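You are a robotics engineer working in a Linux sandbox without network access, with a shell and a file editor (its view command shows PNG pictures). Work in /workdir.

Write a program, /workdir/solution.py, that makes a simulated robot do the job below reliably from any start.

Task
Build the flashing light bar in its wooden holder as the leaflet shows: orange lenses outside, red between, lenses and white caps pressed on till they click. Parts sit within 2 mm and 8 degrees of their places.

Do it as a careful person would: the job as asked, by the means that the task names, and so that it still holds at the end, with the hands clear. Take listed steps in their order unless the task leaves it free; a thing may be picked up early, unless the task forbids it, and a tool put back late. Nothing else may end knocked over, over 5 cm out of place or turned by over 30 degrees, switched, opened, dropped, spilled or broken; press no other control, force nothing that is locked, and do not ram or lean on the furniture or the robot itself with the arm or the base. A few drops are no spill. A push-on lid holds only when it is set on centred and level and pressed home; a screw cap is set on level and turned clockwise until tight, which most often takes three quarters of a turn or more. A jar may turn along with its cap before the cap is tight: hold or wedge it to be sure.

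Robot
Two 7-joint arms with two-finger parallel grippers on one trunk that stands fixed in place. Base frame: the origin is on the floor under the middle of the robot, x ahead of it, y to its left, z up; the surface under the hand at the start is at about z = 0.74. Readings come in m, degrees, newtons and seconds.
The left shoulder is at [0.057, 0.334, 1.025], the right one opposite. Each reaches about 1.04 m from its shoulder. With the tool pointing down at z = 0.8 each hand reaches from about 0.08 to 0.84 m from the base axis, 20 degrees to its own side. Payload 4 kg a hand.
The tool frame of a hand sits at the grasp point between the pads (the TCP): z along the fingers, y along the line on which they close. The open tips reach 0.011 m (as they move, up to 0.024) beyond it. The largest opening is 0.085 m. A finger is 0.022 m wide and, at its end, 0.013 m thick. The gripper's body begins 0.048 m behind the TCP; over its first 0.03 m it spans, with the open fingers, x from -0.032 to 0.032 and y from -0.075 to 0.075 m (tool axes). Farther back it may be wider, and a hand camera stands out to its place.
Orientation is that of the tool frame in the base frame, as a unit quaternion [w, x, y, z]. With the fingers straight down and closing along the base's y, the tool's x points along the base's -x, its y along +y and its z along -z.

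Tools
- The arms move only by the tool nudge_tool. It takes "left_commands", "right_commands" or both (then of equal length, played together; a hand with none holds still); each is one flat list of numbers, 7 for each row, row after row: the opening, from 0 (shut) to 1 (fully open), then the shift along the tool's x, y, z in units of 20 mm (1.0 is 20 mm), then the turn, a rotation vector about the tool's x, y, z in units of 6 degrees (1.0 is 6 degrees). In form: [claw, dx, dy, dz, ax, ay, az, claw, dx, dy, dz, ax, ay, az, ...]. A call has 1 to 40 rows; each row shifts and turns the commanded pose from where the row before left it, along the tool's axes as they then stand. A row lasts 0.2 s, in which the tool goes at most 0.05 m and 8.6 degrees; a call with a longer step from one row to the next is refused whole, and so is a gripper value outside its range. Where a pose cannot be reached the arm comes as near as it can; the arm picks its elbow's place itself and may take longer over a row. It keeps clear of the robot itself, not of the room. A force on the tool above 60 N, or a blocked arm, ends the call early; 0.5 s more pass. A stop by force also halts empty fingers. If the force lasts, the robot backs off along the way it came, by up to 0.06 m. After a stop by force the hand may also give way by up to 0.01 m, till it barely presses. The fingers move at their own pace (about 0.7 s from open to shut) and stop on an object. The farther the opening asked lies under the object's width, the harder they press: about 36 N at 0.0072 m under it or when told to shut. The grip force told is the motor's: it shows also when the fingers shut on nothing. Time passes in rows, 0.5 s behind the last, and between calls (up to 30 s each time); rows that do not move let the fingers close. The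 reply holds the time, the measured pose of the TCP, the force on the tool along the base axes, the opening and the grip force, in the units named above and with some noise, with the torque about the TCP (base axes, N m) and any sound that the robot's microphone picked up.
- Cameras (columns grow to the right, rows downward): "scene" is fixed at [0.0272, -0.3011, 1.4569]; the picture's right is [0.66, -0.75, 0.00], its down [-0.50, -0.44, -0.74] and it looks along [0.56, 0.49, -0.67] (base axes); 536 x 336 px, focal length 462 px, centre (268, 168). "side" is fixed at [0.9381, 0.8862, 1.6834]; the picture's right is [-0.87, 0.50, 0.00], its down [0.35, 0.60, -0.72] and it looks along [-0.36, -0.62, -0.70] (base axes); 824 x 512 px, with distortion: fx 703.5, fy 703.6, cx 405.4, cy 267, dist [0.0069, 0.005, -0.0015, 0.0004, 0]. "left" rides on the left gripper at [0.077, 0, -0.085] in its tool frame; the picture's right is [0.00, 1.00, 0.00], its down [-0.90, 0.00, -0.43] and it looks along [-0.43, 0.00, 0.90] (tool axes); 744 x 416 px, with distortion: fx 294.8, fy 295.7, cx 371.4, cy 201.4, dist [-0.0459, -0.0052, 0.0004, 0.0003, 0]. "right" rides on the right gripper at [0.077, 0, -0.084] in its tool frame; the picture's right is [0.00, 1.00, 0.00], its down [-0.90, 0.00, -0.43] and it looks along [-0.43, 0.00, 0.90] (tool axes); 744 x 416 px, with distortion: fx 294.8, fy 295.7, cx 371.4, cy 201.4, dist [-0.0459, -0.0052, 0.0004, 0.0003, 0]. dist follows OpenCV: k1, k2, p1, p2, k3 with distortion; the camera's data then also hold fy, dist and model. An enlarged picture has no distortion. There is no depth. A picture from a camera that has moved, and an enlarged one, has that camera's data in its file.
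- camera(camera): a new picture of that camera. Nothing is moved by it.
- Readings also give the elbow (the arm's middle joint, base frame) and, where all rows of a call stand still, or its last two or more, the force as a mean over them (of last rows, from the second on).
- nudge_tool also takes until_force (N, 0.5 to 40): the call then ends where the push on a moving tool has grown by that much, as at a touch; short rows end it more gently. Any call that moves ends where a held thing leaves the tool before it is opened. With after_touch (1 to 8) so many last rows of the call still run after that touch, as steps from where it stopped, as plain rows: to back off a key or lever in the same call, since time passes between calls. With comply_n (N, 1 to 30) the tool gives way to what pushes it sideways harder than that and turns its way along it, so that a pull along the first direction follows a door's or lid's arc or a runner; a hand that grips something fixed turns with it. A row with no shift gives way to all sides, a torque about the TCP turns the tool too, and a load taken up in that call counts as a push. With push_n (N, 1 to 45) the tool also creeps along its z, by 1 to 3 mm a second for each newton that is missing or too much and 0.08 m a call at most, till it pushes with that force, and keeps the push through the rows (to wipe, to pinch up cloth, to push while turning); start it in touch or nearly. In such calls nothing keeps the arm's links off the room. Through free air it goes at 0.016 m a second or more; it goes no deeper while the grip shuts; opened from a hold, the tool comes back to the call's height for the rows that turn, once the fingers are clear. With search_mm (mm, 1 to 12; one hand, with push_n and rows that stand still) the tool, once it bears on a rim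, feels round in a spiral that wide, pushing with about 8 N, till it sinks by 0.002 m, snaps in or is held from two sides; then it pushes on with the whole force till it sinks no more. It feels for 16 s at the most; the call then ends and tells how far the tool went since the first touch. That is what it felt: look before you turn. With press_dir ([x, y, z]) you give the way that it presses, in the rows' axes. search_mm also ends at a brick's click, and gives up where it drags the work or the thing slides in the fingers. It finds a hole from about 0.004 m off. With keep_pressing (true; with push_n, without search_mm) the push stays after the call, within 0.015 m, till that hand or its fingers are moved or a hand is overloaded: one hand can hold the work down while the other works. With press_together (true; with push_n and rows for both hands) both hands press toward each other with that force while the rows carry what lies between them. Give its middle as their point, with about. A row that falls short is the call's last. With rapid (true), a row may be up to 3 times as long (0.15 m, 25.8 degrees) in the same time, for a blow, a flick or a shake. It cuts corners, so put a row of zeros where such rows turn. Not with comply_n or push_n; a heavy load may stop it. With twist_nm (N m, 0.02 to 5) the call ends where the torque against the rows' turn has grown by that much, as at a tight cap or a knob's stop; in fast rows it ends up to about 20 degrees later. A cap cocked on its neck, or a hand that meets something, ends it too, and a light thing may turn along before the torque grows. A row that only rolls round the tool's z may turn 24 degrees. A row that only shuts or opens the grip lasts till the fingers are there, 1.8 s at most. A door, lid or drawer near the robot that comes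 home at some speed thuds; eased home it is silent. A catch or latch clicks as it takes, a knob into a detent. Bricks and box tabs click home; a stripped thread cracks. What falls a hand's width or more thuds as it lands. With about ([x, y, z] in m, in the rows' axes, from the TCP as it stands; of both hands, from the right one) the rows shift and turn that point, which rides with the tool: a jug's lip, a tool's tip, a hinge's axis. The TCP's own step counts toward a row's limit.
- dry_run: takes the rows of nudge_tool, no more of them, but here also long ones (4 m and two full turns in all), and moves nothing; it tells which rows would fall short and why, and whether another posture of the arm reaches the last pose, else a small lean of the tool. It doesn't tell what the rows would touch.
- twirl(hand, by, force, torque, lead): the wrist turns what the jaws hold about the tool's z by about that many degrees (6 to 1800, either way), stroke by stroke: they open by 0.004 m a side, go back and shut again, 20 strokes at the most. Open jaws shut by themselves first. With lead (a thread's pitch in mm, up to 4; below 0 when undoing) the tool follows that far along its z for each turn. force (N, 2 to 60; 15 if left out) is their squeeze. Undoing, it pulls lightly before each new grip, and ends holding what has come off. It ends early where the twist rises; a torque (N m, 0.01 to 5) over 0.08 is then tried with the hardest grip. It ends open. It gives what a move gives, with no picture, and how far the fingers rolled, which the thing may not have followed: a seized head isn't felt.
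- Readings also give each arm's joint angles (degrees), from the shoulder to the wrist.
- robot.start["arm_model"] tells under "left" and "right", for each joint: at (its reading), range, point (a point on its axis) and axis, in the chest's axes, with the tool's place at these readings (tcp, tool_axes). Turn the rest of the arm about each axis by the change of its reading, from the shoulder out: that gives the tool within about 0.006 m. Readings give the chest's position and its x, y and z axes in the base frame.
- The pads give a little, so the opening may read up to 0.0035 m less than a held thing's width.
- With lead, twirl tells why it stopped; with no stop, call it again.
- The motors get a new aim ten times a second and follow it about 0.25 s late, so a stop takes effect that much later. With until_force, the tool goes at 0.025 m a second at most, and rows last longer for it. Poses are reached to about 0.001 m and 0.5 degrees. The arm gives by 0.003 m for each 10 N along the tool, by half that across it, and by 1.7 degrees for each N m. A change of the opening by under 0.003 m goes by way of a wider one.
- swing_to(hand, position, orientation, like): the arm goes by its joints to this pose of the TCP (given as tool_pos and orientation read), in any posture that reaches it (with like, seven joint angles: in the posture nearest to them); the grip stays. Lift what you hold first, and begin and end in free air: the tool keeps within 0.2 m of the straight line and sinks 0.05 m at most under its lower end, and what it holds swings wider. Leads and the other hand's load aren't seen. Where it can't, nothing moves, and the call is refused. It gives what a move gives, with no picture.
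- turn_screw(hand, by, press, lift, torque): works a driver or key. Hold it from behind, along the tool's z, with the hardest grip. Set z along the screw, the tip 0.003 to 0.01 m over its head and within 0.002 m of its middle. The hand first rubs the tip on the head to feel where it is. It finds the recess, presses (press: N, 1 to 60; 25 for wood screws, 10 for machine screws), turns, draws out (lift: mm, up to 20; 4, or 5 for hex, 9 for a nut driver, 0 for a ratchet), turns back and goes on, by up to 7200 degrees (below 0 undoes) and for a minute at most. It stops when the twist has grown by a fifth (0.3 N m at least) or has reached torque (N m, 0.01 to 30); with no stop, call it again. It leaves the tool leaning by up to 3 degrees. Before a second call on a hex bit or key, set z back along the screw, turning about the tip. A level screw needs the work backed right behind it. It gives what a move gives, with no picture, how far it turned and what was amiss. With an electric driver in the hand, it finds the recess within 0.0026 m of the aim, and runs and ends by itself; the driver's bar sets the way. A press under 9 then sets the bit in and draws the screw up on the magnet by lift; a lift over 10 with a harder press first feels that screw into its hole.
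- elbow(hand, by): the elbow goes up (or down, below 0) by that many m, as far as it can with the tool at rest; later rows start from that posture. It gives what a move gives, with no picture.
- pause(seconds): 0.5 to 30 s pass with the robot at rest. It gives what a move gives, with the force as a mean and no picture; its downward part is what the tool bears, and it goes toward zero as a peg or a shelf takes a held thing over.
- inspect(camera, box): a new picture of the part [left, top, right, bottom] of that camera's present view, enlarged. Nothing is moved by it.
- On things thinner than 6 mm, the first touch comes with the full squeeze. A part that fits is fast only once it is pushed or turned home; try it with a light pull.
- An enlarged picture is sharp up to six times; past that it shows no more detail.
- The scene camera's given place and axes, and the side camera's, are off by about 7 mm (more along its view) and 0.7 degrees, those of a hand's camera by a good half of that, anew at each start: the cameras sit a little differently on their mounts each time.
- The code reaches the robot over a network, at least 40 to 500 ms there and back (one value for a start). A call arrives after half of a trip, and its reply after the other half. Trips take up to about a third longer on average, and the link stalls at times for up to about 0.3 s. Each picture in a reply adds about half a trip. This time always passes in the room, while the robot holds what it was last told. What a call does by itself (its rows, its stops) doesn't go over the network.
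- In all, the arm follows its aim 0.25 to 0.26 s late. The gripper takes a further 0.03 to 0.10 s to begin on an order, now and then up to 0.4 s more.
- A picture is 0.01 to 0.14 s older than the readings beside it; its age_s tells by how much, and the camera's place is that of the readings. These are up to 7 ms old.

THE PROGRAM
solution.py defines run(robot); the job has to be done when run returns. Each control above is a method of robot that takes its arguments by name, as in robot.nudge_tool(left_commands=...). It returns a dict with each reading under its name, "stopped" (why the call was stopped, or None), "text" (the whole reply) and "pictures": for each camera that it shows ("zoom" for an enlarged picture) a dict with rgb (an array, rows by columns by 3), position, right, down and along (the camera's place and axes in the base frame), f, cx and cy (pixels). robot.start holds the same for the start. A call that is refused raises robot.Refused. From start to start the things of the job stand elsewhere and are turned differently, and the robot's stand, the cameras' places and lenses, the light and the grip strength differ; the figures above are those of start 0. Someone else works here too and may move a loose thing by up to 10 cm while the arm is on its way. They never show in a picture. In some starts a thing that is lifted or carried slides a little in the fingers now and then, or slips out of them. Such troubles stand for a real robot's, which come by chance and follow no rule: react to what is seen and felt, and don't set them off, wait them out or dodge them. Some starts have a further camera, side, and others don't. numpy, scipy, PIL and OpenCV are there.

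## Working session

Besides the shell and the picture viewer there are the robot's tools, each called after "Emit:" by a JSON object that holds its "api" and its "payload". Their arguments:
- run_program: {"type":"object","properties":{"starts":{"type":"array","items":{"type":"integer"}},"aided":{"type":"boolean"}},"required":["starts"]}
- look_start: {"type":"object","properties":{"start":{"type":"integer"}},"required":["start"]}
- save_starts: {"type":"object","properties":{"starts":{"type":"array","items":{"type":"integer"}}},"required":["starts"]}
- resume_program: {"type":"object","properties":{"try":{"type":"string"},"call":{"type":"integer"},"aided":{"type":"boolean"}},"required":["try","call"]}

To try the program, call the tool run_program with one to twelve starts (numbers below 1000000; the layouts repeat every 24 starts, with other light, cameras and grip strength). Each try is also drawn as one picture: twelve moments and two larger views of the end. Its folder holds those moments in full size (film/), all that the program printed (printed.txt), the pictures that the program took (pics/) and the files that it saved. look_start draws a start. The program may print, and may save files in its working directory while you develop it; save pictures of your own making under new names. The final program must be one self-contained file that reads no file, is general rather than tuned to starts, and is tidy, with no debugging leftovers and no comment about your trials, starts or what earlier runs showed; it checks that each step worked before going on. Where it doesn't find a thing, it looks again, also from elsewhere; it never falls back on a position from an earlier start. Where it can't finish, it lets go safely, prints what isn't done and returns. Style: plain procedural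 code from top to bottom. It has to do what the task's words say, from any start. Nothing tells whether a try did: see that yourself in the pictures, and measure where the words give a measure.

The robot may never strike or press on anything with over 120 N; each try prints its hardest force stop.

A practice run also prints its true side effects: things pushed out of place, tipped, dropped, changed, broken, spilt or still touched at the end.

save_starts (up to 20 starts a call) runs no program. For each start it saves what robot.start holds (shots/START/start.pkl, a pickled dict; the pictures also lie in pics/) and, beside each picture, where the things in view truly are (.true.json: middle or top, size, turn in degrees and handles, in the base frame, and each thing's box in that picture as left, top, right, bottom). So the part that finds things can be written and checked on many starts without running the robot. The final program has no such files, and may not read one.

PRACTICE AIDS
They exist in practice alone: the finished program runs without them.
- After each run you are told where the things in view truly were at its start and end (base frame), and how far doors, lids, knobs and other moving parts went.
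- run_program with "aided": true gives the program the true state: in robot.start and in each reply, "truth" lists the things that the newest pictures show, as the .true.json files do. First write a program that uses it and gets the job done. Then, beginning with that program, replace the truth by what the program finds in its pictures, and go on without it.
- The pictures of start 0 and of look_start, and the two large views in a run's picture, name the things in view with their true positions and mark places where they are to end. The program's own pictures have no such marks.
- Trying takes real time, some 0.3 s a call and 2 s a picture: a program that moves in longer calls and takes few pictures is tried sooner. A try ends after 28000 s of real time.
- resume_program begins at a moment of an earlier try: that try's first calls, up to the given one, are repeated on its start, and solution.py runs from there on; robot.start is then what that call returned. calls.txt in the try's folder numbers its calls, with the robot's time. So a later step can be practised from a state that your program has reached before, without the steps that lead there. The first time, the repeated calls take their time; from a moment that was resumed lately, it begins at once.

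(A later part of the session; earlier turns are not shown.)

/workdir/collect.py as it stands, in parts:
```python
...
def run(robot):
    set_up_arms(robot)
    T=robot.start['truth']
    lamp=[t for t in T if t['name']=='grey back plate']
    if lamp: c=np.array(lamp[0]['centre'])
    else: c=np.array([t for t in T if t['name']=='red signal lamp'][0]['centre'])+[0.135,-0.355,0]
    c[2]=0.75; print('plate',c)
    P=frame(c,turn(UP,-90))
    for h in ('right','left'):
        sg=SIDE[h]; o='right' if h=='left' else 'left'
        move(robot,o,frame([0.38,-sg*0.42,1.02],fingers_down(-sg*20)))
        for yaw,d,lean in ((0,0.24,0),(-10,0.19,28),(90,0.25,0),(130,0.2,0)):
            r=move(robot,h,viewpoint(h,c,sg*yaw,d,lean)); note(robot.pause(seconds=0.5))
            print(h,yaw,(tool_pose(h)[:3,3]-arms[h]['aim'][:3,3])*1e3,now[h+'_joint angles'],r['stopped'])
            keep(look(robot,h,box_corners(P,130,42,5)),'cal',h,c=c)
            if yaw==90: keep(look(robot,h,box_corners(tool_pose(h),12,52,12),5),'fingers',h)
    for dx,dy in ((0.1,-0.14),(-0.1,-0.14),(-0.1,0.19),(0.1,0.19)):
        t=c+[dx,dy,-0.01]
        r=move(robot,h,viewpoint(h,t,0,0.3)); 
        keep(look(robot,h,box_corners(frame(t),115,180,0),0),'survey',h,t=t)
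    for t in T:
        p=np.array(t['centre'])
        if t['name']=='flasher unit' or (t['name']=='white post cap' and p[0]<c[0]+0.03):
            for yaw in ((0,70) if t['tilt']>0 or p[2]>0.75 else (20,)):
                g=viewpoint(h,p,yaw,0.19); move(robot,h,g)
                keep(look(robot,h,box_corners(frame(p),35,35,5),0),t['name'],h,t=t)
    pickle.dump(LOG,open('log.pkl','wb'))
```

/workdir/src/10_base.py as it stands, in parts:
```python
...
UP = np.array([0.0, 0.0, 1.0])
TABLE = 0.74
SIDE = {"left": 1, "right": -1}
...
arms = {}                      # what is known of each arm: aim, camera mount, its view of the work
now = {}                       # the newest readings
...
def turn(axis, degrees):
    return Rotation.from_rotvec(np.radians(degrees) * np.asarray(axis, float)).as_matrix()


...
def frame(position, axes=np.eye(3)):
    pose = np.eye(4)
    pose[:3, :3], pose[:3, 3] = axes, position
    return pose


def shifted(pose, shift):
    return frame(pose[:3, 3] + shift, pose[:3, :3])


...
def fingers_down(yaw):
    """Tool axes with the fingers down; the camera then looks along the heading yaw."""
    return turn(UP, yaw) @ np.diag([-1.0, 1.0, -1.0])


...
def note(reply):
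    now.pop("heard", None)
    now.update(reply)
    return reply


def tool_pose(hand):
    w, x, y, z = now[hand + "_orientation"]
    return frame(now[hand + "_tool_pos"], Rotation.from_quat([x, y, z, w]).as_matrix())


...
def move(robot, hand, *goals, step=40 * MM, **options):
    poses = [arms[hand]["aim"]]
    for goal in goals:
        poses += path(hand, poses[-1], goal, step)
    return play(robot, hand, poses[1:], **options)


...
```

View /workdir/tmp/a.png

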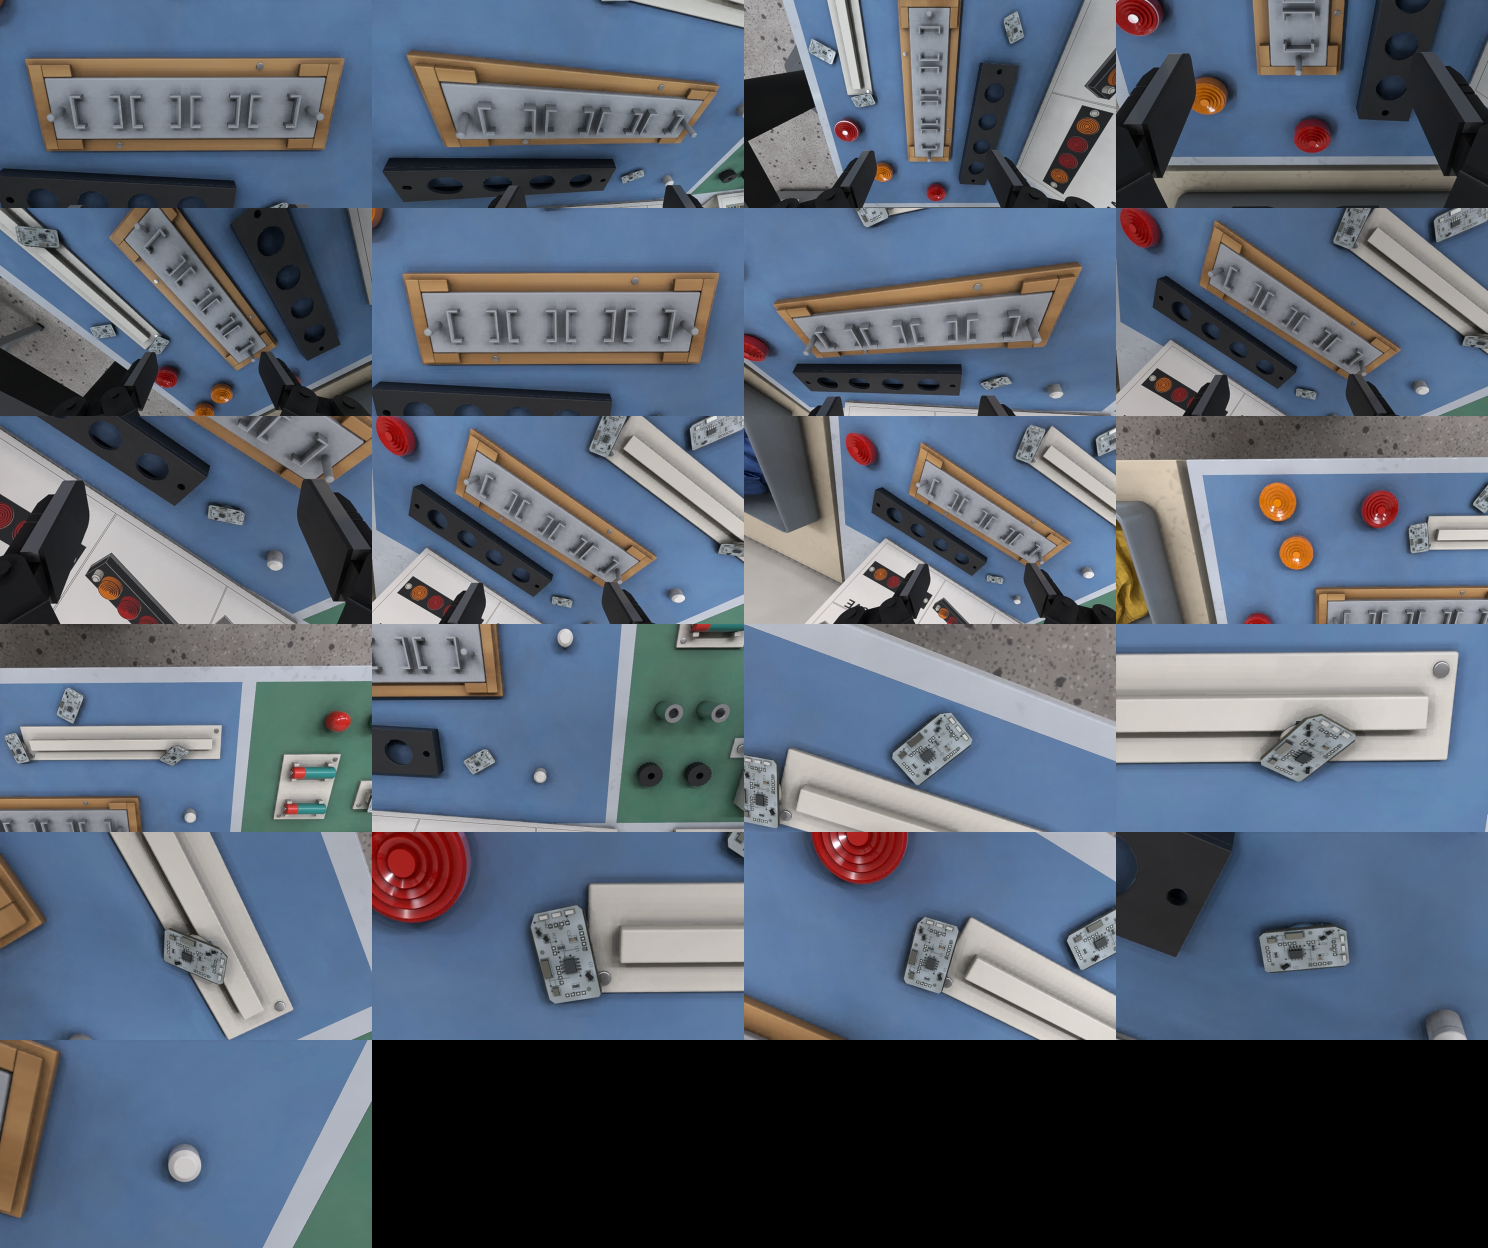

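```bash
cd /workdir; python3 - <<'EOF'
import pickle
for s in range(12):
    st=pickle.load(open(f'shots/{s}/start.pkl','rb')); print(s,st['left_joint angles'],st['right_joint angles'],st['left_orientation'],st['right_orientation'])
EOF
cat >> src/10_base.py <<'EOF'

def park(robot, hand):
    """Swings the hand to its own side, in a posture that leaves the wrist free to turn."""
    arm = arms[hand]
    if arm.get("parked") is arm["aim"]:
        return
    low = arm["aim"][2, 3]
    if low < TABLE + 0.14:
        move(robot, hand, shifted(arm["aim"], UP * (TABLE + 0.14 - low)))
    goal = frame(arm["shoulder"] + [0.36, SIDE[hand] * 0.08, -0.02], fingers_down(SIDE[hand] * 60))
    x, y, z, w = Rotation.from_matrix(goal[:3, :3]).as_quat()
    try:
        note(robot.swing_to(hand=hand, position=goal[:3, 3].tolist(), orientation=[w, x, y, z],
                            like=[-25, 15, -20, 105, 5, 60, 100]))
        arm["aim"] = tool_pose(hand)
    except robot.Refused as e:
        print('REFUSED', e)
        move(robot, hand, goal)
    arm["parked"] = arm["aim"]

EOF
python3 - <<'EOF'
s=open('/workdir/collect.py').read()
s=s.replace("move(robot,o,frame([0.38,-sg*0.42,1.02],fingers_down(-sg*20)))","park(robot,o); print(now['clock'],now[o+'_joint angles']); park(robot,h); print(now['clock'],now[h+'_joint angles'])")
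s=s.replace("((0,0.24,0),(-10,0.19,28),(90,0.25,0),(130,0.2,0))","((130,0.22,0),(90,0.26,0),(10,0.19,28),(0,0.24,0))")
s=s.replace("print(h,yaw,(tool_pose(h)[:3,3]-arms[h]['aim'][:3,3])*1e3,","print(h,yaw,")
s=s.replace("((0.1,-0.14),(-0.1,-0.14),(-0.1,0.19),(0.1,0.19))","((0.1,-0.11),(-0.1,-0.11),(-0.1,0.19),(0.1,0.19))")
open('/workdir/collect.py','w').write(s)
EOF
cat src/10_base.py collect.py > solution.py
```

```text
0 [-36.9, 42.6, -68.0, 77.2, 39.0, 85.1, 151.7] [7.6, 35.7, -34.6, 69.5, 19.6, 80.5, 139.8] [0.001, 0.0, 1.0, 0.0] [0.0, 0.0, 1.0, 0.0]
1 [-5.7, 16.7, -38.9, 88.7, 10.6, 78.3, 145.9] [-24.4, 33.1, -61.7, 87.7, 29.7, 76.9, 139.8] [0.0, 0.0, 1.0, 0.0] [0.001, 0.001, 1.0, 0.0]
2 [28.9, 28.5, 47.4, 89.3, -21.7, 71.7, -158.2] [37.5, 17.5, -6.9, 87.8, 2.1, 74.9, 135.4] [0.0, 0.0, 1.0, 0.0] [0.0, 0.0, 1.0, 0.0]
3 [-12.2, 20.7, -29.8, 92.7, 10.9, 69.4, 160.2] [-2.8, 34.1, -41.4, 79.4, 22.6, 74.8, 140.4] [0.0, 0.0, 1.0, 0.0] [0.0, 0.0, 1.0, 0.0]
4 [32.0, 25.4, 60.2, 82.1, -21.9, 85.0, -152.3] [-0.2, 20.5, -38.4, 85.9, 12.8, 78.2, 141.0] [0.0, 0.0, 1.0, 0.0] [0.0, -0.001, 1.0, 0.0]
5 [33.4, 27.6, 61.3, 88.0, -24.5, 78.9, -150.1] [3.6, 34.6, -38.5, 70.4, 20.9, 81.7, 140.1] [0.001, 0.0, 1.0, 0.0] [0.0, 0.0, 1.0, 0.001]
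6 [6.9, 18.6, -29.5, 78.7, 9.1, 85.0, 144.1] [34.1, 31.0, 59.5, 86.1, -27.0, 78.2, -152.6] [0.0, 0.0, 1.0, 0.0] [0.001, 0.0, 1.0, 0.0]
7 [-37.5, 36.4, -68.0, 88.9, 34.2, 77.9, 146.2] [12.8, 24.2, -28.8, 81.1, 11.7, 77.6, 138.0] [0.001, 0.0, 1.0, 0.0] [0.0, 0.0, 1.0, 0.0]
8 [-16.4, 29.1, -50.3, 82.9, 22.5, 78.5, 145.2] [-11.9, 32.5, -48.2, 84.3, 24.6, 74.2, 141.5] [0.0, 0.0, 1.0, 0.0] [0.0, 0.0, 1.0, 0.0]
9 [-14.6, 27.3, -43.3, 87.3, 19.2, 73.1, 148.9] [-0.7, 32.0, -39.9, 72.4, 19.9, 82.3, 142.7] [0.0, 0.0, 1.0, 0.0] [0.0, 0.0, 1.0, 0.002]
10 [138.9, -42.5, 82.3, 83.1, 43.0, 100.2, 130.2] [12.1, 21.3, -26.5, 79.6, 9.4, 81.3, 141.6] [0.001, 0.001, 1.0, 0.0] [0.0, 0.0, 1.0, 0.0]
11 [-46.3, 37.5, -86.0, 93.8, 37.6, 84.5, 137.2] [12.6, 24.2, -29.1, 80.9, 11.8, 77.9, 137.9] [0.001, 0.0, 1.0, 0.0] [0.0, 0.0, 1.0, 0.0]
```

Emit:
{"api": "run_program", "payload": {"starts": [2,4,5,6,7,8,9,10], "aided": true}}

```text
start 2: the program ran to its end; ended at 90 s after 51 calls; force stops 0; side effects: none; picture: runs/012_start2/film.png
truly, at the start (base frame, m): flasher unit middle [0.518, 0.27, 0.755], turned 34.0 degrees; flasher unit middle [0.681, 0.264, 0.743], turned -14.0 degrees; flasher unit middle [0.765, 0.257, 0.743], turned 37.0 degrees; flasher unit middle [0.589, 0.365, 0.743], turned -176.0 degrees; black front cover middle [0.749, 0.082, 0.748], turned 82.0 degrees; white post cap middle [0.588, 0.325, 0.747], turned -56.0 degrees; white post cap middle [0.63, 0.268, 0.747], turned -79.0 degrees; orange lens middle [0.515, -0.041, 0.75], turned -75.0 degrees; red lens middle [0.505, 0.038, 0.75], turned 67.0 degrees; red lens middle [0.696, -0.079, 0.75], turned 133.0 degrees; orange lens middle [0.484, -0.111, 0.75], turned -64.0 degrees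; teal round cell middle [0.55, 0.445, 0.751], turned -90.0 degrees; red signal lamp middle [0.49, 0.46, 0.752], turned -89.0 degrees; teal round cell middle [0.6, 0.445, 0.751], turned -90.0 degrees; spacer sleeve middle [0.68, 0.408, 0.756], turned -90.0 degrees; green signal lamp middle [0.49, 0.51, 0.752], turned -85.0 degrees
truly, at the end (base frame, m): flasher unit middle [0.518, 0.27, 0.755], turned 34.0 degrees; flasher unit middle [0.681, 0.264, 0.743], turned -14.0 degrees; flasher unit middle [0.765, 0.257, 0.743], turned 37.0 degrees; flasher unit middle [0.589, 0.365, 0.743], turned -176.0 degrees; black front cover middle [0.749, 0.082, 0.748], turned 82.0 degrees; white post cap middle [0.588, 0.325, 0.747], turned -56.0 degrees; white post cap middle [0.63, 0.268, 0.747], turned -79.0 degrees; orange lens middle [0.515, -0.041, 0.75], turned -75.0 degrees; red lens middle [0.505, 0.038, 0.75], turned 67.0 degrees; red lens middle [0.696, -0.079, 0.75], turned 133.0 degrees; orange lens middle [0.484, -0.111, 0.75], turned -64.0 degrees; spacer sleeve middle [0.68, 0.408, 0.756], turned -90.0 degrees; black thumb nut middle [0.755, 0.402, 0.747], turned -90.0 degrees; grey back plate middle [0.625, 0.105, 0.763], turned -90.0 degrees; teal round cell middle [0.6, 0.445, 0.751], turned -90.0 degrees; spacer sleeve middle [0.68, 0.455, 0.756], turned -90.0 degrees
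plate [0.625 0.105 0.75 ]
15.3 [-32.8, 13.0, -23.9, 101.0, 5.8, 67.2, 126.9]
19.4 [-31.2, 12.7, -21.5, 101.0, 4.7, 67.2, 128.5]
right 130 [35.8, 65.6, -5.9, 27.6, 5.3, 87.2, 11.5] None
right 90 [33.8, 59.9, -11.8, 33.8, 10.5, 83.1, 49.5] None
right 10 [22.2, 48.2, -23.2, 83.6, 36.5, 26.5, 106.3] None
right 0 [32.6, 66.4, -24.2, 24.4, 22.6, 87.4, 137.6] None
42.9 [-30.5, 12.6, -21.2, 101.1, 5.0, 67.1, 127.8]
42.9 [-32.7, 13.0, -23.9, 101.0, 5.8, 67.2, 126.9]
left 130 [22.6, 46.4, 3.1, 67.7, -2.4, 65.9, 30.7] None
left 90 [18.1, 46.2, -6.7, 60.8, 5.1, 73.1, 65.7] None
left 10 [9.2, 36.3, -14.9, 106.6, 36.7, 12.0, 116.7] None
left 0 [9.5, 52.6, -28.9, 57.0, 23.4, 75.3, 146.0] None

start 4: the program ran to its end; ended at 88 s after 49 calls; force stops 0; side effects: none; picture: runs/012_start4/film.png
truly, at the start (base frame, m): flasher unit middle [0.74, 0.177, 0.743], turned 24.0 degrees; flasher unit middle [0.585, 0.251, 0.743], turned 156.0 degrees; flasher unit middle [0.539, 0.142, 0.746], turned 64.0 degrees; flasher unit middle [0.661, 0.27, 0.743], turned -129.0 degrees; black front cover middle [0.74, 0.023, 0.748], turned -85.0 degrees; white post cap middle [0.581, 0.301, 0.747], turned -81.0 degrees; white post cap middle [0.759, 0.315, 0.747], turned 55.0 degrees; orange lens middle [0.528, -0.032, 0.75], turned -114.0 degrees; red lens middle [0.529, 0.057, 0.75], turned -78.0 degrees; red lens middle [0.61, -0.097, 0.75], turned -91.0 degrees; orange lens middle [0.49, -0.11, 0.75], turned -95.0 degrees; red signal lamp middle [0.49, 0.46, 0.752], turned -89.0 degrees; teal round cell middle [0.55, 0.445, 0.751], turned -90.0 degrees; teal round cell middle [0.6, 0.445, 0.751], turned -90.0 degrees; green signal lamp middle [0.49, 0.51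, 0.752], turned -85.0 degrees; blue relay middle [0.497, 0.562, 0.758], turned -95.0 degrees
truly, at the end (base frame, m): flasher unit middle [0.74, 0.177, 0.743], turned 24.0 degrees; flasher unit middle [0.585, 0.251, 0.743], turned 156.0 degrees; flasher unit middle [0.539, 0.142, 0.746], turned 64.0 degrees; flasher unit middle [0.661, 0.27, 0.743], turned -129.0 degrees; black front cover middle [0.74, 0.023, 0.748], turned -85.0 degrees; white post cap middle [0.581, 0.301, 0.747], turned -81.0 degrees; white post cap middle [0.759, 0.315, 0.747], turned 55.0 degrees; orange lens middle [0.528, -0.032, 0.75], turned -114.0 degrees; red lens middle [0.529, 0.057, 0.75], turned -78.0 degrees; red lens middle [0.61, -0.097, 0.75], turned -91.0 degrees; orange lens middle [0.49, -0.11, 0.75], turned -95.0 degrees; spacer sleeve middle [0.68, 0.408, 0.756], turned -90.0 degrees; teal round cell middle [0.6, 0.445, 0.751], turned -90.0 degrees; teal round cell middle [0.55, 0.445, 0.751], turned -90.0 degrees; spacer sleeve middle [0.68, 0.455, 0.756], turned -90.0 degrees; black thumb nut middle [0.755, 0.402, 0.747], turned -90.0 degrees
plate [0.625 0.105 0.75 ]
15.1 [-31.3, 12.6, -21.8, 101.2, 4.9, 66.9, 128.0]
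17.5 [-31.3, 12.2, -21.5, 101.6, 4.9, 66.9, 128.1]
right 130 [36.0, 65.3, -6.2, 27.1, 5.4, 88.0, 11.4] None
right 90 [34.0, 59.6, -12.2, 33.8, 10.6, 83.3, 49.6] None
right 10 [22.2, 47.6, -23.4, 84.9, 37.1, 25.6, 105.8] None
right 0 [31.6, 64.9, -25.3, 28.0, 23.0, 85.4, 137.1] None
41.6 [-31.7, 12.2, -22.1, 101.7, 5.1, 66.9, 128.3]
41.6 [-31.3, 12.7, -21.8, 101.2, 4.8, 66.9, 128.0]
left 130 [22.2, 46.3, 3.0, 67.8, -2.1, 66.2, 31.0] None
left 90 [17.8, 46.7, -6.9, 60.3, 5.5, 73.4, 66.1] None
left 10 [8.6, 36.8, -15.9, 105.7, 36.7, 13.2, 117.0] None
left 0 [9.2, 53.5, -30.1, 55.7, 24.4, 76.4, 145.8] None

start 5: the program ran to its end; ended at 78 s after 51 calls; force stops 0; side effects: none; picture: runs/012_start5/film.png
truly, at the start (base frame, m): flasher unit middle [0.423, 0.167, 0.743], turned 149.0 degrees; flasher unit middle [0.477, 0.281, 0.752], turned 136.0 degrees; flasher unit middle [0.47, 0.097, 0.745], turned -167.0 degrees; flasher unit middle [0.689, 0.197, 0.743], turned 119.0 degrees; black front cover middle [0.669, 0.039, 0.748], turned -94.0 degrees; white post cap middle [0.562, 0.299, 0.747], turned 172.0 degrees; white post cap middle [0.707, 0.269, 0.747], turned -107.0 degrees; orange lens middle [0.484, -0.046, 0.75], turned -85.0 degrees; red lens middle [0.436, 0.046, 0.75], turned -91.0 degrees; red lens middle [0.589, -0.101, 0.75], turned 146.0 degrees; orange lens middle [0.427, -0.064, 0.75], turned -87.0 degrees; teal round cell middle [0.501, 0.445, 0.751], turned -90.0 degrees; teal round cell middle [0.55, 0.445, 0.751], turned -90.0 degrees; red signal lamp middle [0.44, 0.46, 0.752], turned -89.0 degrees; spacer sleeve middle [0.63, 0.408, 0.756], turned -90.0 degrees; spacer sleeve middle [0.63, 0.455, 0.756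], turned -90.0 degrees
truly, at the end (base frame, m): flasher unit middle [0.423, 0.167, 0.743], turned 149.0 degrees; flasher unit middle [0.477, 0.281, 0.752], turned 136.0 degrees; flasher unit middle [0.47, 0.097, 0.745], turned -167.0 degrees; flasher unit middle [0.689, 0.197, 0.743], turned 119.0 degrees; black front cover middle [0.669, 0.039, 0.748], turned -94.0 degrees; white post cap middle [0.562, 0.299, 0.747], turned 172.0 degrees; white post cap middle [0.707, 0.269, 0.747], turned -107.0 degrees; orange lens middle [0.484, -0.046, 0.75], turned -85.0 degrees; red lens middle [0.436, 0.046, 0.75], turned -91.0 degrees; red lens middle [0.589, -0.101, 0.75], turned 146.0 degrees; orange lens middle [0.427, -0.064, 0.75], turned -87.0 degrees; spacer sleeve middle [0.63, 0.408, 0.756], turned -90.0 degrees; teal round cell middle [0.55, 0.445, 0.751], turned -90.0 degrees; spacer sleeve middle [0.63, 0.455, 0.756], turned -90.0 degrees; black thumb nut middle [0.705, 0.402, 0.747], turned -90.0 degrees; teal round cell middle [0.501, 0.445, 0.751], turned -90.0 degrees
plate [0.575 0.105 0.75 ]
14.8 [-31.3, 12.8, -22.0, 101.0, 5.1, 67.2, 127.6]
17.3 [-33.8, 12.5, -24.5, 101.5, 5.4, 67.0, 127.7]
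right 130 [36.8, 56.8, -8.5, 46.9, 7.2, 76.9, 7.3] None
right 90 [35.0, 58.7, -15.6, 36.7, 13.1, 85.9, 45.8] None
right 10 [22.7, 44.4, -24.4, 93.0, 42.8, 22.1, 96.8] None
right 0 [32.7, 65.3, -32.2, 29.1, 28.8, 89.9, 132.4] None
38.3 [-36.6, 13.2, -28.0, 101.1, 6.4, 67.3, 126.8]
38.3 [-31.3, 12.8, -22.0, 101.0, 5.1, 67.2, 127.6]
left 130 [30.0, 40.4, 12.6, 80.6, -9.2, 60.1, 34.5] None
left 90 [23.7, 39.6, 1.9, 73.7, -1.3, 66.7, 68.3] None
left 10 [15.3, 31.8, -8.1, 115.3, 26.8, 6.0, 123.2] None
left 0 [11.1, 45.2, -24.0, 70.8, 18.4, 67.5, 144.4] None

start 6: the program ran to its end; ended at 70 s after 47 calls; force stops 0; side effects: none; picture: runs/012_start6/film.png
truly, at the start (base frame, m): flasher unit middle [0.563, -0.017, 0.743], turned -24.0 degrees; flasher unit middle [0.59, 0.137, 0.743], turned -42.0 degrees; flasher unit middle [0.757, 0.117, 0.743], turned 54.0 degrees; flasher unit middle [0.489, 0.174, 0.743], turned -145.0 degrees; black front cover middle [0.743, -0.105, 0.748], turned -88.0 degrees; white post cap middle [0.711, 0.119, 0.747], turned -55.0 degrees; white post cap middle [0.59, 0.073, 0.747], turned -89.0 degrees; orange lens middle [0.504, -0.195, 0.75], turned -104.0 degrees; red lens middle [0.519, -0.112, 0.75], turned -119.0 degrees; red lens middle [0.671, -0.298, 0.75], turned 155.0 degrees; orange lens middle [0.556, -0.304, 0.75], turned -119.0 degrees; yellow t-shirt middle [0.579, -0.525, 0.778]; grey basket middle [0.67, -0.53, 0.77], turned -90.0 degrees; red signal lamp middle [0.49, 0.26, 0.752], turned -89.0 degrees; teal round cell middle [0.55, 0.245, 0.751], turned -90.0 degrees; grey back plate middle [0.625, -0.095, 0.763], turned -90.0 degrees
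truly, at the end (base frame, m): flasher unit middle [0.563, -0.017, 0.743], turned -24.0 degrees; flasher unit middle [0.59, 0.137, 0.743], turned -42.0 degrees; flasher unit middle [0.757, 0.117, 0.743], turned 54.0 degrees; flasher unit middle [0.489, 0.174, 0.743], turned -145.0 degrees; black front cover middle [0.743, -0.105, 0.748], turned -88.0 degrees; white post cap middle [0.711, 0.119, 0.747], turned -55.0 degrees; white post cap middle [0.59, 0.073, 0.747], turned -89.0 degrees; orange lens middle [0.504, -0.195, 0.75], turned -104.0 degrees; red lens middle [0.519, -0.112, 0.75], turned -119.0 degrees; red lens middle [0.671, -0.298, 0.75], turned 155.0 degrees; orange lens middle [0.556, -0.304, 0.75], turned -119.0 degrees; spacer sleeve middle [0.68, 0.208, 0.756], turned -90.0 degrees; teal round cell middle [0.6, 0.245, 0.751], turned -90.0 degrees; grey back plate middle [0.625, -0.095, 0.763], turned -90.0 degrees; teal round cell middle [0.55, 0.245, 0.751], turned -90.0 degrees; spacer sleeve middle [0.68, 0.255, 0.756], turned -90.0 degrees
plate [ 0.625 -0.095  0.75 ]
2.7 [-32.7, 12.7, -23.1, 101.3, 5.1, 67.1, 128.0]
17.5 [-32.5, 13.0, -23.5, 101.0, 5.6, 67.2, 127.1]
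right 130 [23.7, 46.7, 3.4, 66.6, -2.7, 66.6, 30.1] None
right 90 [19.7, 46.7, -5.0, 59.5, 3.7, 73.6, 65.8] None
right 10 [10.7, 36.6, -14.2, 105.8, 34.5, 12.1, 117.9] None
right 0 [10.9, 52.9, -28.2, 55.6, 22.7, 75.8, 145.5] None
35.2 [-32.0, 12.8, -22.8, 101.2, 5.2, 67.0, 127.8]
35.2 [-32.6, 12.7, -23.1, 101.3, 5.2, 67.2, 128.0]
left 130 [34.5, 63.0, -8.1, 33.3, 7.4, 84.2, 11.5] None
left 90 [33.5, 62.4, -13.6, 27.9, 12.4, 88.4, 50.2] None
left 10 [21.0, 47.6, -24.1, 85.5, 38.9, 25.7, 105.2] None
left 0 [30.3, 64.1, -26.8, 30.3, 24.6, 84.3, 136.7] None

start 7: the program ran to its end; ended at 74 s after 45 calls; force stops 0; side effects: none; picture: runs/012_start7/film.png
truly, at the start (base frame, m): flasher unit middle [0.606, 0.36, 0.743], turned -37.0 degrees; flasher unit middle [0.602, 0.013, 0.743], turned -69.0 degrees; flasher unit middle [0.506, 0.269, 0.743], turned 158.0 degrees; flasher unit middle [0.631, 0.311, 0.743], turned 14.0 degrees; black front cover middle [0.772, 0.075, 0.748], turned 81.0 degrees; white post cap middle [0.774, 0.292, 0.747], turned -67.0 degrees; white post cap middle [0.774, 0.223, 0.747], turned -105.0 degrees; orange lens middle [0.535, -0.024, 0.75], turned -89.0 degrees; red lens middle [0.553, 0.072, 0.75], turned -101.0 degrees; red lens middle [0.659, -0.111, 0.75], turned -115.0 degrees; orange lens middle [0.582, -0.088, 0.75], turned -114.0 degrees; red signal lamp middle [0.54, 0.46, 0.752], turned -89.0 degrees; teal round cell middle [0.601, 0.445, 0.751], turned -90.0 degrees; teal round cell middle [0.65, 0.445, 0.751], turned -90.0 degrees; green signal lamp middle [0.54, 0.51, 0.752], turned -85.0 degrees; spacer sleeve middle [0.73, 0.408, 0.756], turned -90.0 degrees
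truly, at the end (base frame, m): flasher unit middle [0.606, 0.36, 0.743], turned -37.0 degrees; flasher unit middle [0.602, 0.013, 0.743], turned -69.0 degrees; flasher unit middle [0.506, 0.269, 0.743], turned 158.0 degrees; flasher unit middle [0.631, 0.311, 0.743], turned 14.0 degrees; black front cover middle [0.772, 0.075, 0.748], turned 81.0 degrees; white post cap middle [0.774, 0.292, 0.747], turned -67.0 degrees; white post cap middle [0.774, 0.223, 0.747], turned -105.0 degrees; orange lens middle [0.535, -0.024, 0.75], turned -89.0 degrees; red lens middle [0.553, 0.072, 0.75], turned -101.0 degrees; red lens middle [0.659, -0.111, 0.75], turned -115.0 degrees; orange lens middle [0.582, -0.088, 0.75], turned -114.0 degrees; spacer sleeve middle [0.73, 0.408, 0.756], turned -90.0 degrees; teal round cell middle [0.65, 0.445, 0.751], turned -90.0 degrees; teal round cell middle [0.601, 0.445, 0.751], turned -90.0 degrees; spacer sleeve middle [0.73, 0.455, 0.756], turned -90.0 degrees; black thumb nut middle [0.805, 0.402, 0.747], turned -90.0 degrees
plate [0.675 0.105 0.75 ]
3.0 [-35.2, 12.3, -26.3, 102.1, 5.9, 66.9, 127.0]
6.0 [-32.4, 12.7, -23.0, 101.3, 5.2, 67.1, 128.0]
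right 130 [33.0, 64.5, -7.3, 30.2, 6.8, 79.6, 13.4] None
right 90 [31.6, 61.7, -12.8, 30.2, 11.8, 80.7, 51.6] None
right 10 [20.6, 52.3, -24.5, 74.6, 35.4, 31.0, 111.7] None
right 0 [28.3, 64.5, -27.8, 30.3, 26.3, 78.3, 137.6] None
30.6 [-32.2, 12.6, -22.8, 101.3, 5.2, 67.1, 127.9]
30.6 [-35.2, 12.4, -26.3, 102.0, 5.9, 67.0, 127.0]
left 130 [18.1, 53.6, -2.5, 52.9, 2.2, 73.7, 30.0] None
left 90 [15.8, 54.9, -10.7, 43.7, 9.0, 82.1, 67.0] None
left 10 [6.4, 41.6, -19.0, 96.2, 36.9, 19.0, 120.0] None
left 0 [11.6, 61.2, -29.8, 38.0, 25.8, 85.0, 151.0] None

start 8: the program ran to its end; ended at 79 s after 49 calls; force stops 0; side effects: none; picture: runs/012_start8/film.png
truly, at the start (base frame, m): flasher unit middle [0.505, 0.128, 0.753], turned -8.0 degrees; flasher unit middle [0.651, 0.167, 0.743], turned 95.0 degrees; flasher unit middle [0.455, 0.025, 0.743], turned -19.0 degrees; flasher unit middle [0.73, 0.127, 0.743], turned -178.0 degrees; black front cover middle [0.75, -0.091, 0.748], turned -110.0 degrees; white post cap middle [0.75, 0.083, 0.747], turned -122.0 degrees; white post cap middle [0.587, 0.141, 0.747], turned -60.0 degrees; orange lens middle [0.483, -0.181, 0.75], turned -94.0 degrees; red lens middle [0.541, -0.097, 0.75], turned -30.0 degrees; red lens middle [0.628, -0.251, 0.75], turned 121.0 degrees; orange lens middle [0.512, -0.26, 0.75], turned -102.0 degrees; red signal lamp middle [0.49, 0.31, 0.752], turned -89.0 degrees; teal round cell middle [0.55, 0.295, 0.751], turned -90.0 degrees; grey back plate middle [0.625, -0.045, 0.763], turned -90.0 degrees; teal round cell middle [0.6, 0.295, 0.751], turned -90.0 degrees; green signal lamp middle [0.49, 0.36, 0.752], turned -85.0 degrees
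truly, at the end (base frame, m): flasher unit middle [0.505, 0.128, 0.753], turned -8.0 degrees; flasher unit middle [0.651, 0.167, 0.743], turned 95.0 degrees; flasher unit middle [0.455, 0.025, 0.743], turned -19.0 degrees; flasher unit middle [0.73, 0.127, 0.743], turned -178.0 degrees; black front cover middle [0.75, -0.091, 0.748], turned -110.0 degrees; white post cap middle [0.75, 0.083, 0.747], turned -122.0 degrees; white post cap middle [0.587, 0.141, 0.747], turned -60.0 degrees; orange lens middle [0.483, -0.181, 0.75], turned -94.0 degrees; red lens middle [0.541, -0.097, 0.75], turned -30.0 degrees; red lens middle [0.628, -0.251, 0.75], turned 121.0 degrees; orange lens middle [0.512, -0.26, 0.75], turned -102.0 degrees; spacer sleeve middle [0.68, 0.258, 0.756], turned -90.0 degrees; teal round cell middle [0.6, 0.295, 0.751], turned -90.0 degrees; teal round cell middle [0.55, 0.295, 0.751], turned -90.0 degrees; spacer sleeve middle [0.68, 0.305, 0.756], turned -90.0 degrees; black thumb nut middle [0.755, 0.252, 0.747], turned -90.0 degrees
plate [ 0.625 -0.045  0.75 ]
2.3 [-44.6, 14.5, -38.6, 101.3, 9.7, 67.6, 123.0]
4.8 [-44.0, 14.3, -37.7, 101.4, 9.4, 67.3, 123.5]
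right 130 [24.6, 49.9, -2.8, 60.4, 2.3, 69.7, 22.9] None
right 90 [21.2, 50.9, -11.9, 52.1, 9.2, 77.9, 59.3] None
right 10 [11.1, 39.4, -20.4, 101.0, 40.7, 17.0, 109.4] None
right 0 [15.7, 56.9, -30.6, 48.0, 25.5, 80.3, 141.8] None
27.9 [-31.0, 12.1, -21.1, 101.8, 4.7, 66.8, 128.5]
27.9 [-44.5, 14.5, -38.6, 101.3, 9.8, 67.6, 123.0]
left 130 [29.4, 57.5, -10.8, 45.7, 9.4, 77.6, 13.0] None
left 90 [28.4, 59.8, -17.6, 34.6, 15.2, 87.0, 52.0] None
left 10 [15.9, 45.1, -26.0, 91.9, 44.6, 23.3, 101.9] None
left 0 [25.9, 61.4, -27.2, 36.8, 23.9, 83.1, 138.7] None

start 9: the program ran to its end; ended at 71 s after 51 calls; force stops 0; side effects: none; picture: runs/012_start9/film.png
truly, at the start (base frame, m): flasher unit middle [0.726, 0.15, 0.743], turned -4.0 degrees; flasher unit middle [0.592, 0.04, 0.745], turned -36.0 degrees; flasher unit middle [0.644, 0.24, 0.743], turned 33.0 degrees; flasher unit middle [0.692, 0.219, 0.743], turned -92.0 degrees; black front cover middle [0.821, 0.054, 0.748], turned -105.0 degrees; white post cap middle [0.616, 0.147, 0.747], turned -114.0 degrees; white post cap middle [0.656, 0.175, 0.747], turned -61.0 degrees; orange lens middle [0.561, -0.139, 0.75], turned -88.0 degrees; red lens middle [0.584, -0.039, 0.75], turned -97.0 degrees; red lens middle [0.717, -0.16, 0.75], turned -78.0 degrees; orange lens middle [0.55, -0.221, 0.75], turned -95.0 degrees; red signal lamp middle [0.54, 0.36, 0.752], turned -89.0 degrees; teal round cell middle [0.6, 0.345, 0.751], turned -90.0 degrees; green signal lamp middle [0.54, 0.41, 0.752], turned -85.0 degrees; teal round cell middle [0.65, 0.345, 0.751], turned -90.0 degrees; blue relay middle [0.547, 0.462, 0.758], turned -95.0 degrees
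truly, at the end (base frame, m): flasher unit middle [0.726, 0.15, 0.743], turned -4.0 degrees; flasher unit middle [0.592, 0.04, 0.745], turned -36.0 degrees; flasher unit middle [0.644, 0.24, 0.743], turned 33.0 degrees; flasher unit middle [0.692, 0.219, 0.743], turned -92.0 degrees; black front cover middle [0.821, 0.054, 0.748], turned -105.0 degrees; white post cap middle [0.616, 0.147, 0.747], turned -114.0 degrees; white post cap middle [0.656, 0.175, 0.747], turned -61.0 degrees; orange lens middle [0.561, -0.139, 0.75], turned -88.0 degrees; red lens middle [0.584, -0.039, 0.75], turned -97.0 degrees; red lens middle [0.717, -0.16, 0.75], turned -78.0 degrees; orange lens middle [0.55, -0.221, 0.75], turned -95.0 degrees; spacer sleeve middle [0.73, 0.308, 0.756], turned -90.0 degrees; teal round cell middle [0.65, 0.345, 0.751], turned -90.0 degrees; black thumb nut middle [0.805, 0.302, 0.747], turned -90.0 degrees; spacer sleeve middle [0.73, 0.355, 0.756], turned -90.0 degrees; grey back plate middle [0.675, 0.005, 0.763], turned -90.0 degrees
plate [0.675 0.005 0.75 ]
2.1 [-38.8, 13.3, -30.9, 101.4, 7.3, 67.4, 125.5]
4.6 [-34.3, 12.6, -25.1, 101.5, 5.6, 67.1, 127.4]
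right 130 [26.1, 62.3, -7.0, 34.6, 6.4, 83.2, 20.1] None
right 90 [25.0, 61.3, -13.0, 30.1, 11.5, 87.5, 58.7] None
right 10 [13.1, 46.5, -23.3, 87.2, 38.6, 24.5, 112.9] None
right 0 [21.2, 63.2, -29.0, 32.9, 26.1, 83.5, 143.8] None
26.6 [-32.6, 12.4, -23.1, 101.5, 5.1, 67.1, 128.2]
26.6 [-38.6, 13.4, -30.9, 101.3, 7.4, 67.4, 125.5]
left 130 [25.1, 61.2, -7.6, 37.1, 7.0, 82.1, 20.5] None
left 90 [23.3, 59.5, -14.3, 34.3, 12.3, 85.0, 59.0] None
left 10 [11.6, 46.5, -24.5, 87.3, 39.8, 25.0, 112.8] None
left 0 [20.0, 62.9, -30.0, 33.8, 27.1, 83.2, 144.0] None

start 10: the program ran to its end; ended at 65 s after 49 calls; force stops 0; side effects: none; picture: runs/012_start10/film.png
truly, at the start (base frame, m): flasher unit middle [0.406, 0.093, 0.743], turned 118.0 degrees; flasher unit middle [0.514, 0.301, 0.743], turned 26.0 degrees; flasher unit middle [0.443, 0.349, 0.743], turned -14.0 degrees; flasher unit middle [0.645, 0.219, 0.743], turned -117.0 degrees; black front cover middle [0.649, -0.074, 0.748], turned 93.0 degrees; white post cap middle [0.597, 0.234, 0.747], turned 133.0 degrees; white post cap middle [0.525, 0.285, 0.747], turned -59.0 degrees; orange lens middle [0.489, -0.088, 0.75], turned -89.0 degrees; red lens middle [0.47, -0.029, 0.75], turned -94.0 degrees; red lens middle [0.568, -0.15, 0.75], turned -135.0 degrees; orange lens middle [0.453, -0.162, 0.75], turned -74.0 degrees; teal round cell middle [0.5, 0.395, 0.751], turned -90.0 degrees; red signal lamp middle [0.44, 0.41, 0.752], turned -89.0 degrees; teal round cell middle [0.55, 0.395, 0.751], turned -90.0 degrees; grey back plate middle [0.575, 0.055, 0.763], turned -90.0 degrees; spacer sleeve middle [0.63, 0.358, 0.756], turned -90.0 degrees
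truly, at the end (base frame, m): flasher unit middle [0.406, 0.093, 0.743], turned 118.0 degrees; flasher unit middle [0.514, 0.301, 0.743], turned 26.0 degrees; flasher unit middle [0.443, 0.349, 0.743], turned -14.0 degrees; flasher unit middle [0.645, 0.219, 0.743], turned -117.0 degrees; black front cover middle [0.649, -0.074, 0.748], turned 93.0 degrees; white post cap middle [0.597, 0.234, 0.747], turned 133.0 degrees; white post cap middle [0.525, 0.285, 0.747], turned -59.0 degrees; orange lens middle [0.489, -0.088, 0.75], turned -89.0 degrees; red lens middle [0.47, -0.029, 0.75], turned -94.0 degrees; red lens middle [0.568, -0.15, 0.75], turned -135.0 degrees; orange lens middle [0.453, -0.162, 0.75], turned -74.0 degrees; spacer sleeve middle [0.63, 0.358, 0.756], turned -90.0 degrees; teal round cell middle [0.55, 0.395, 0.751], turned -90.0 degrees; teal round cell middle [0.5, 0.395, 0.751], turned -90.0 degrees; spacer sleeve middle [0.63, 0.405, 0.756], turned -90.0 degrees; red signal lamp middle [0.44, 0.41, 0.752], turned -89.0 degrees
plate [0.575 0.055 0.75 ]
8.4 [-30.8, 12.8, -23.2, 101.1, 5.6, 67.3, 126.0]
11.2 [-31.9, 12.6, -22.5, 101.3, 5.2, 67.1, 128.0]
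right 130 [35.2, 51.1, -2.3, 57.7, 1.9, 71.3, 12.6] None
right 90 [31.8, 52.1, -11.1, 49.5, 8.9, 79.0, 49.5] None
right 10 [21.6, 40.1, -18.7, 99.9, 37.8, 16.2, 102.6] None
right 0 [26.6, 58.3, -28.7, 44.3, 24.3, 81.6, 133.6] None
29.7 [-31.6, 12.4, -21.9, 101.4, 4.8, 67.0, 128.5]
29.7 [-30.7, 12.7, -23.1, 101.1, 5.6, 67.3, 126.0]
left 130 [31.1, 42.6, 7.5, 74.9, -6.0, 62.8, 27.2] None
left 90 [26.7, 42.3, -0.9, 68.1, 0.4, 69.5, 62.3] None
left 10 [18.4, 33.7, -10.1, 111.4, 31.3, 8.2, 114.6] None
left 0 [15.5, 48.0, -25.2, 64.9, 19.7, 70.5, 140.5] None
```

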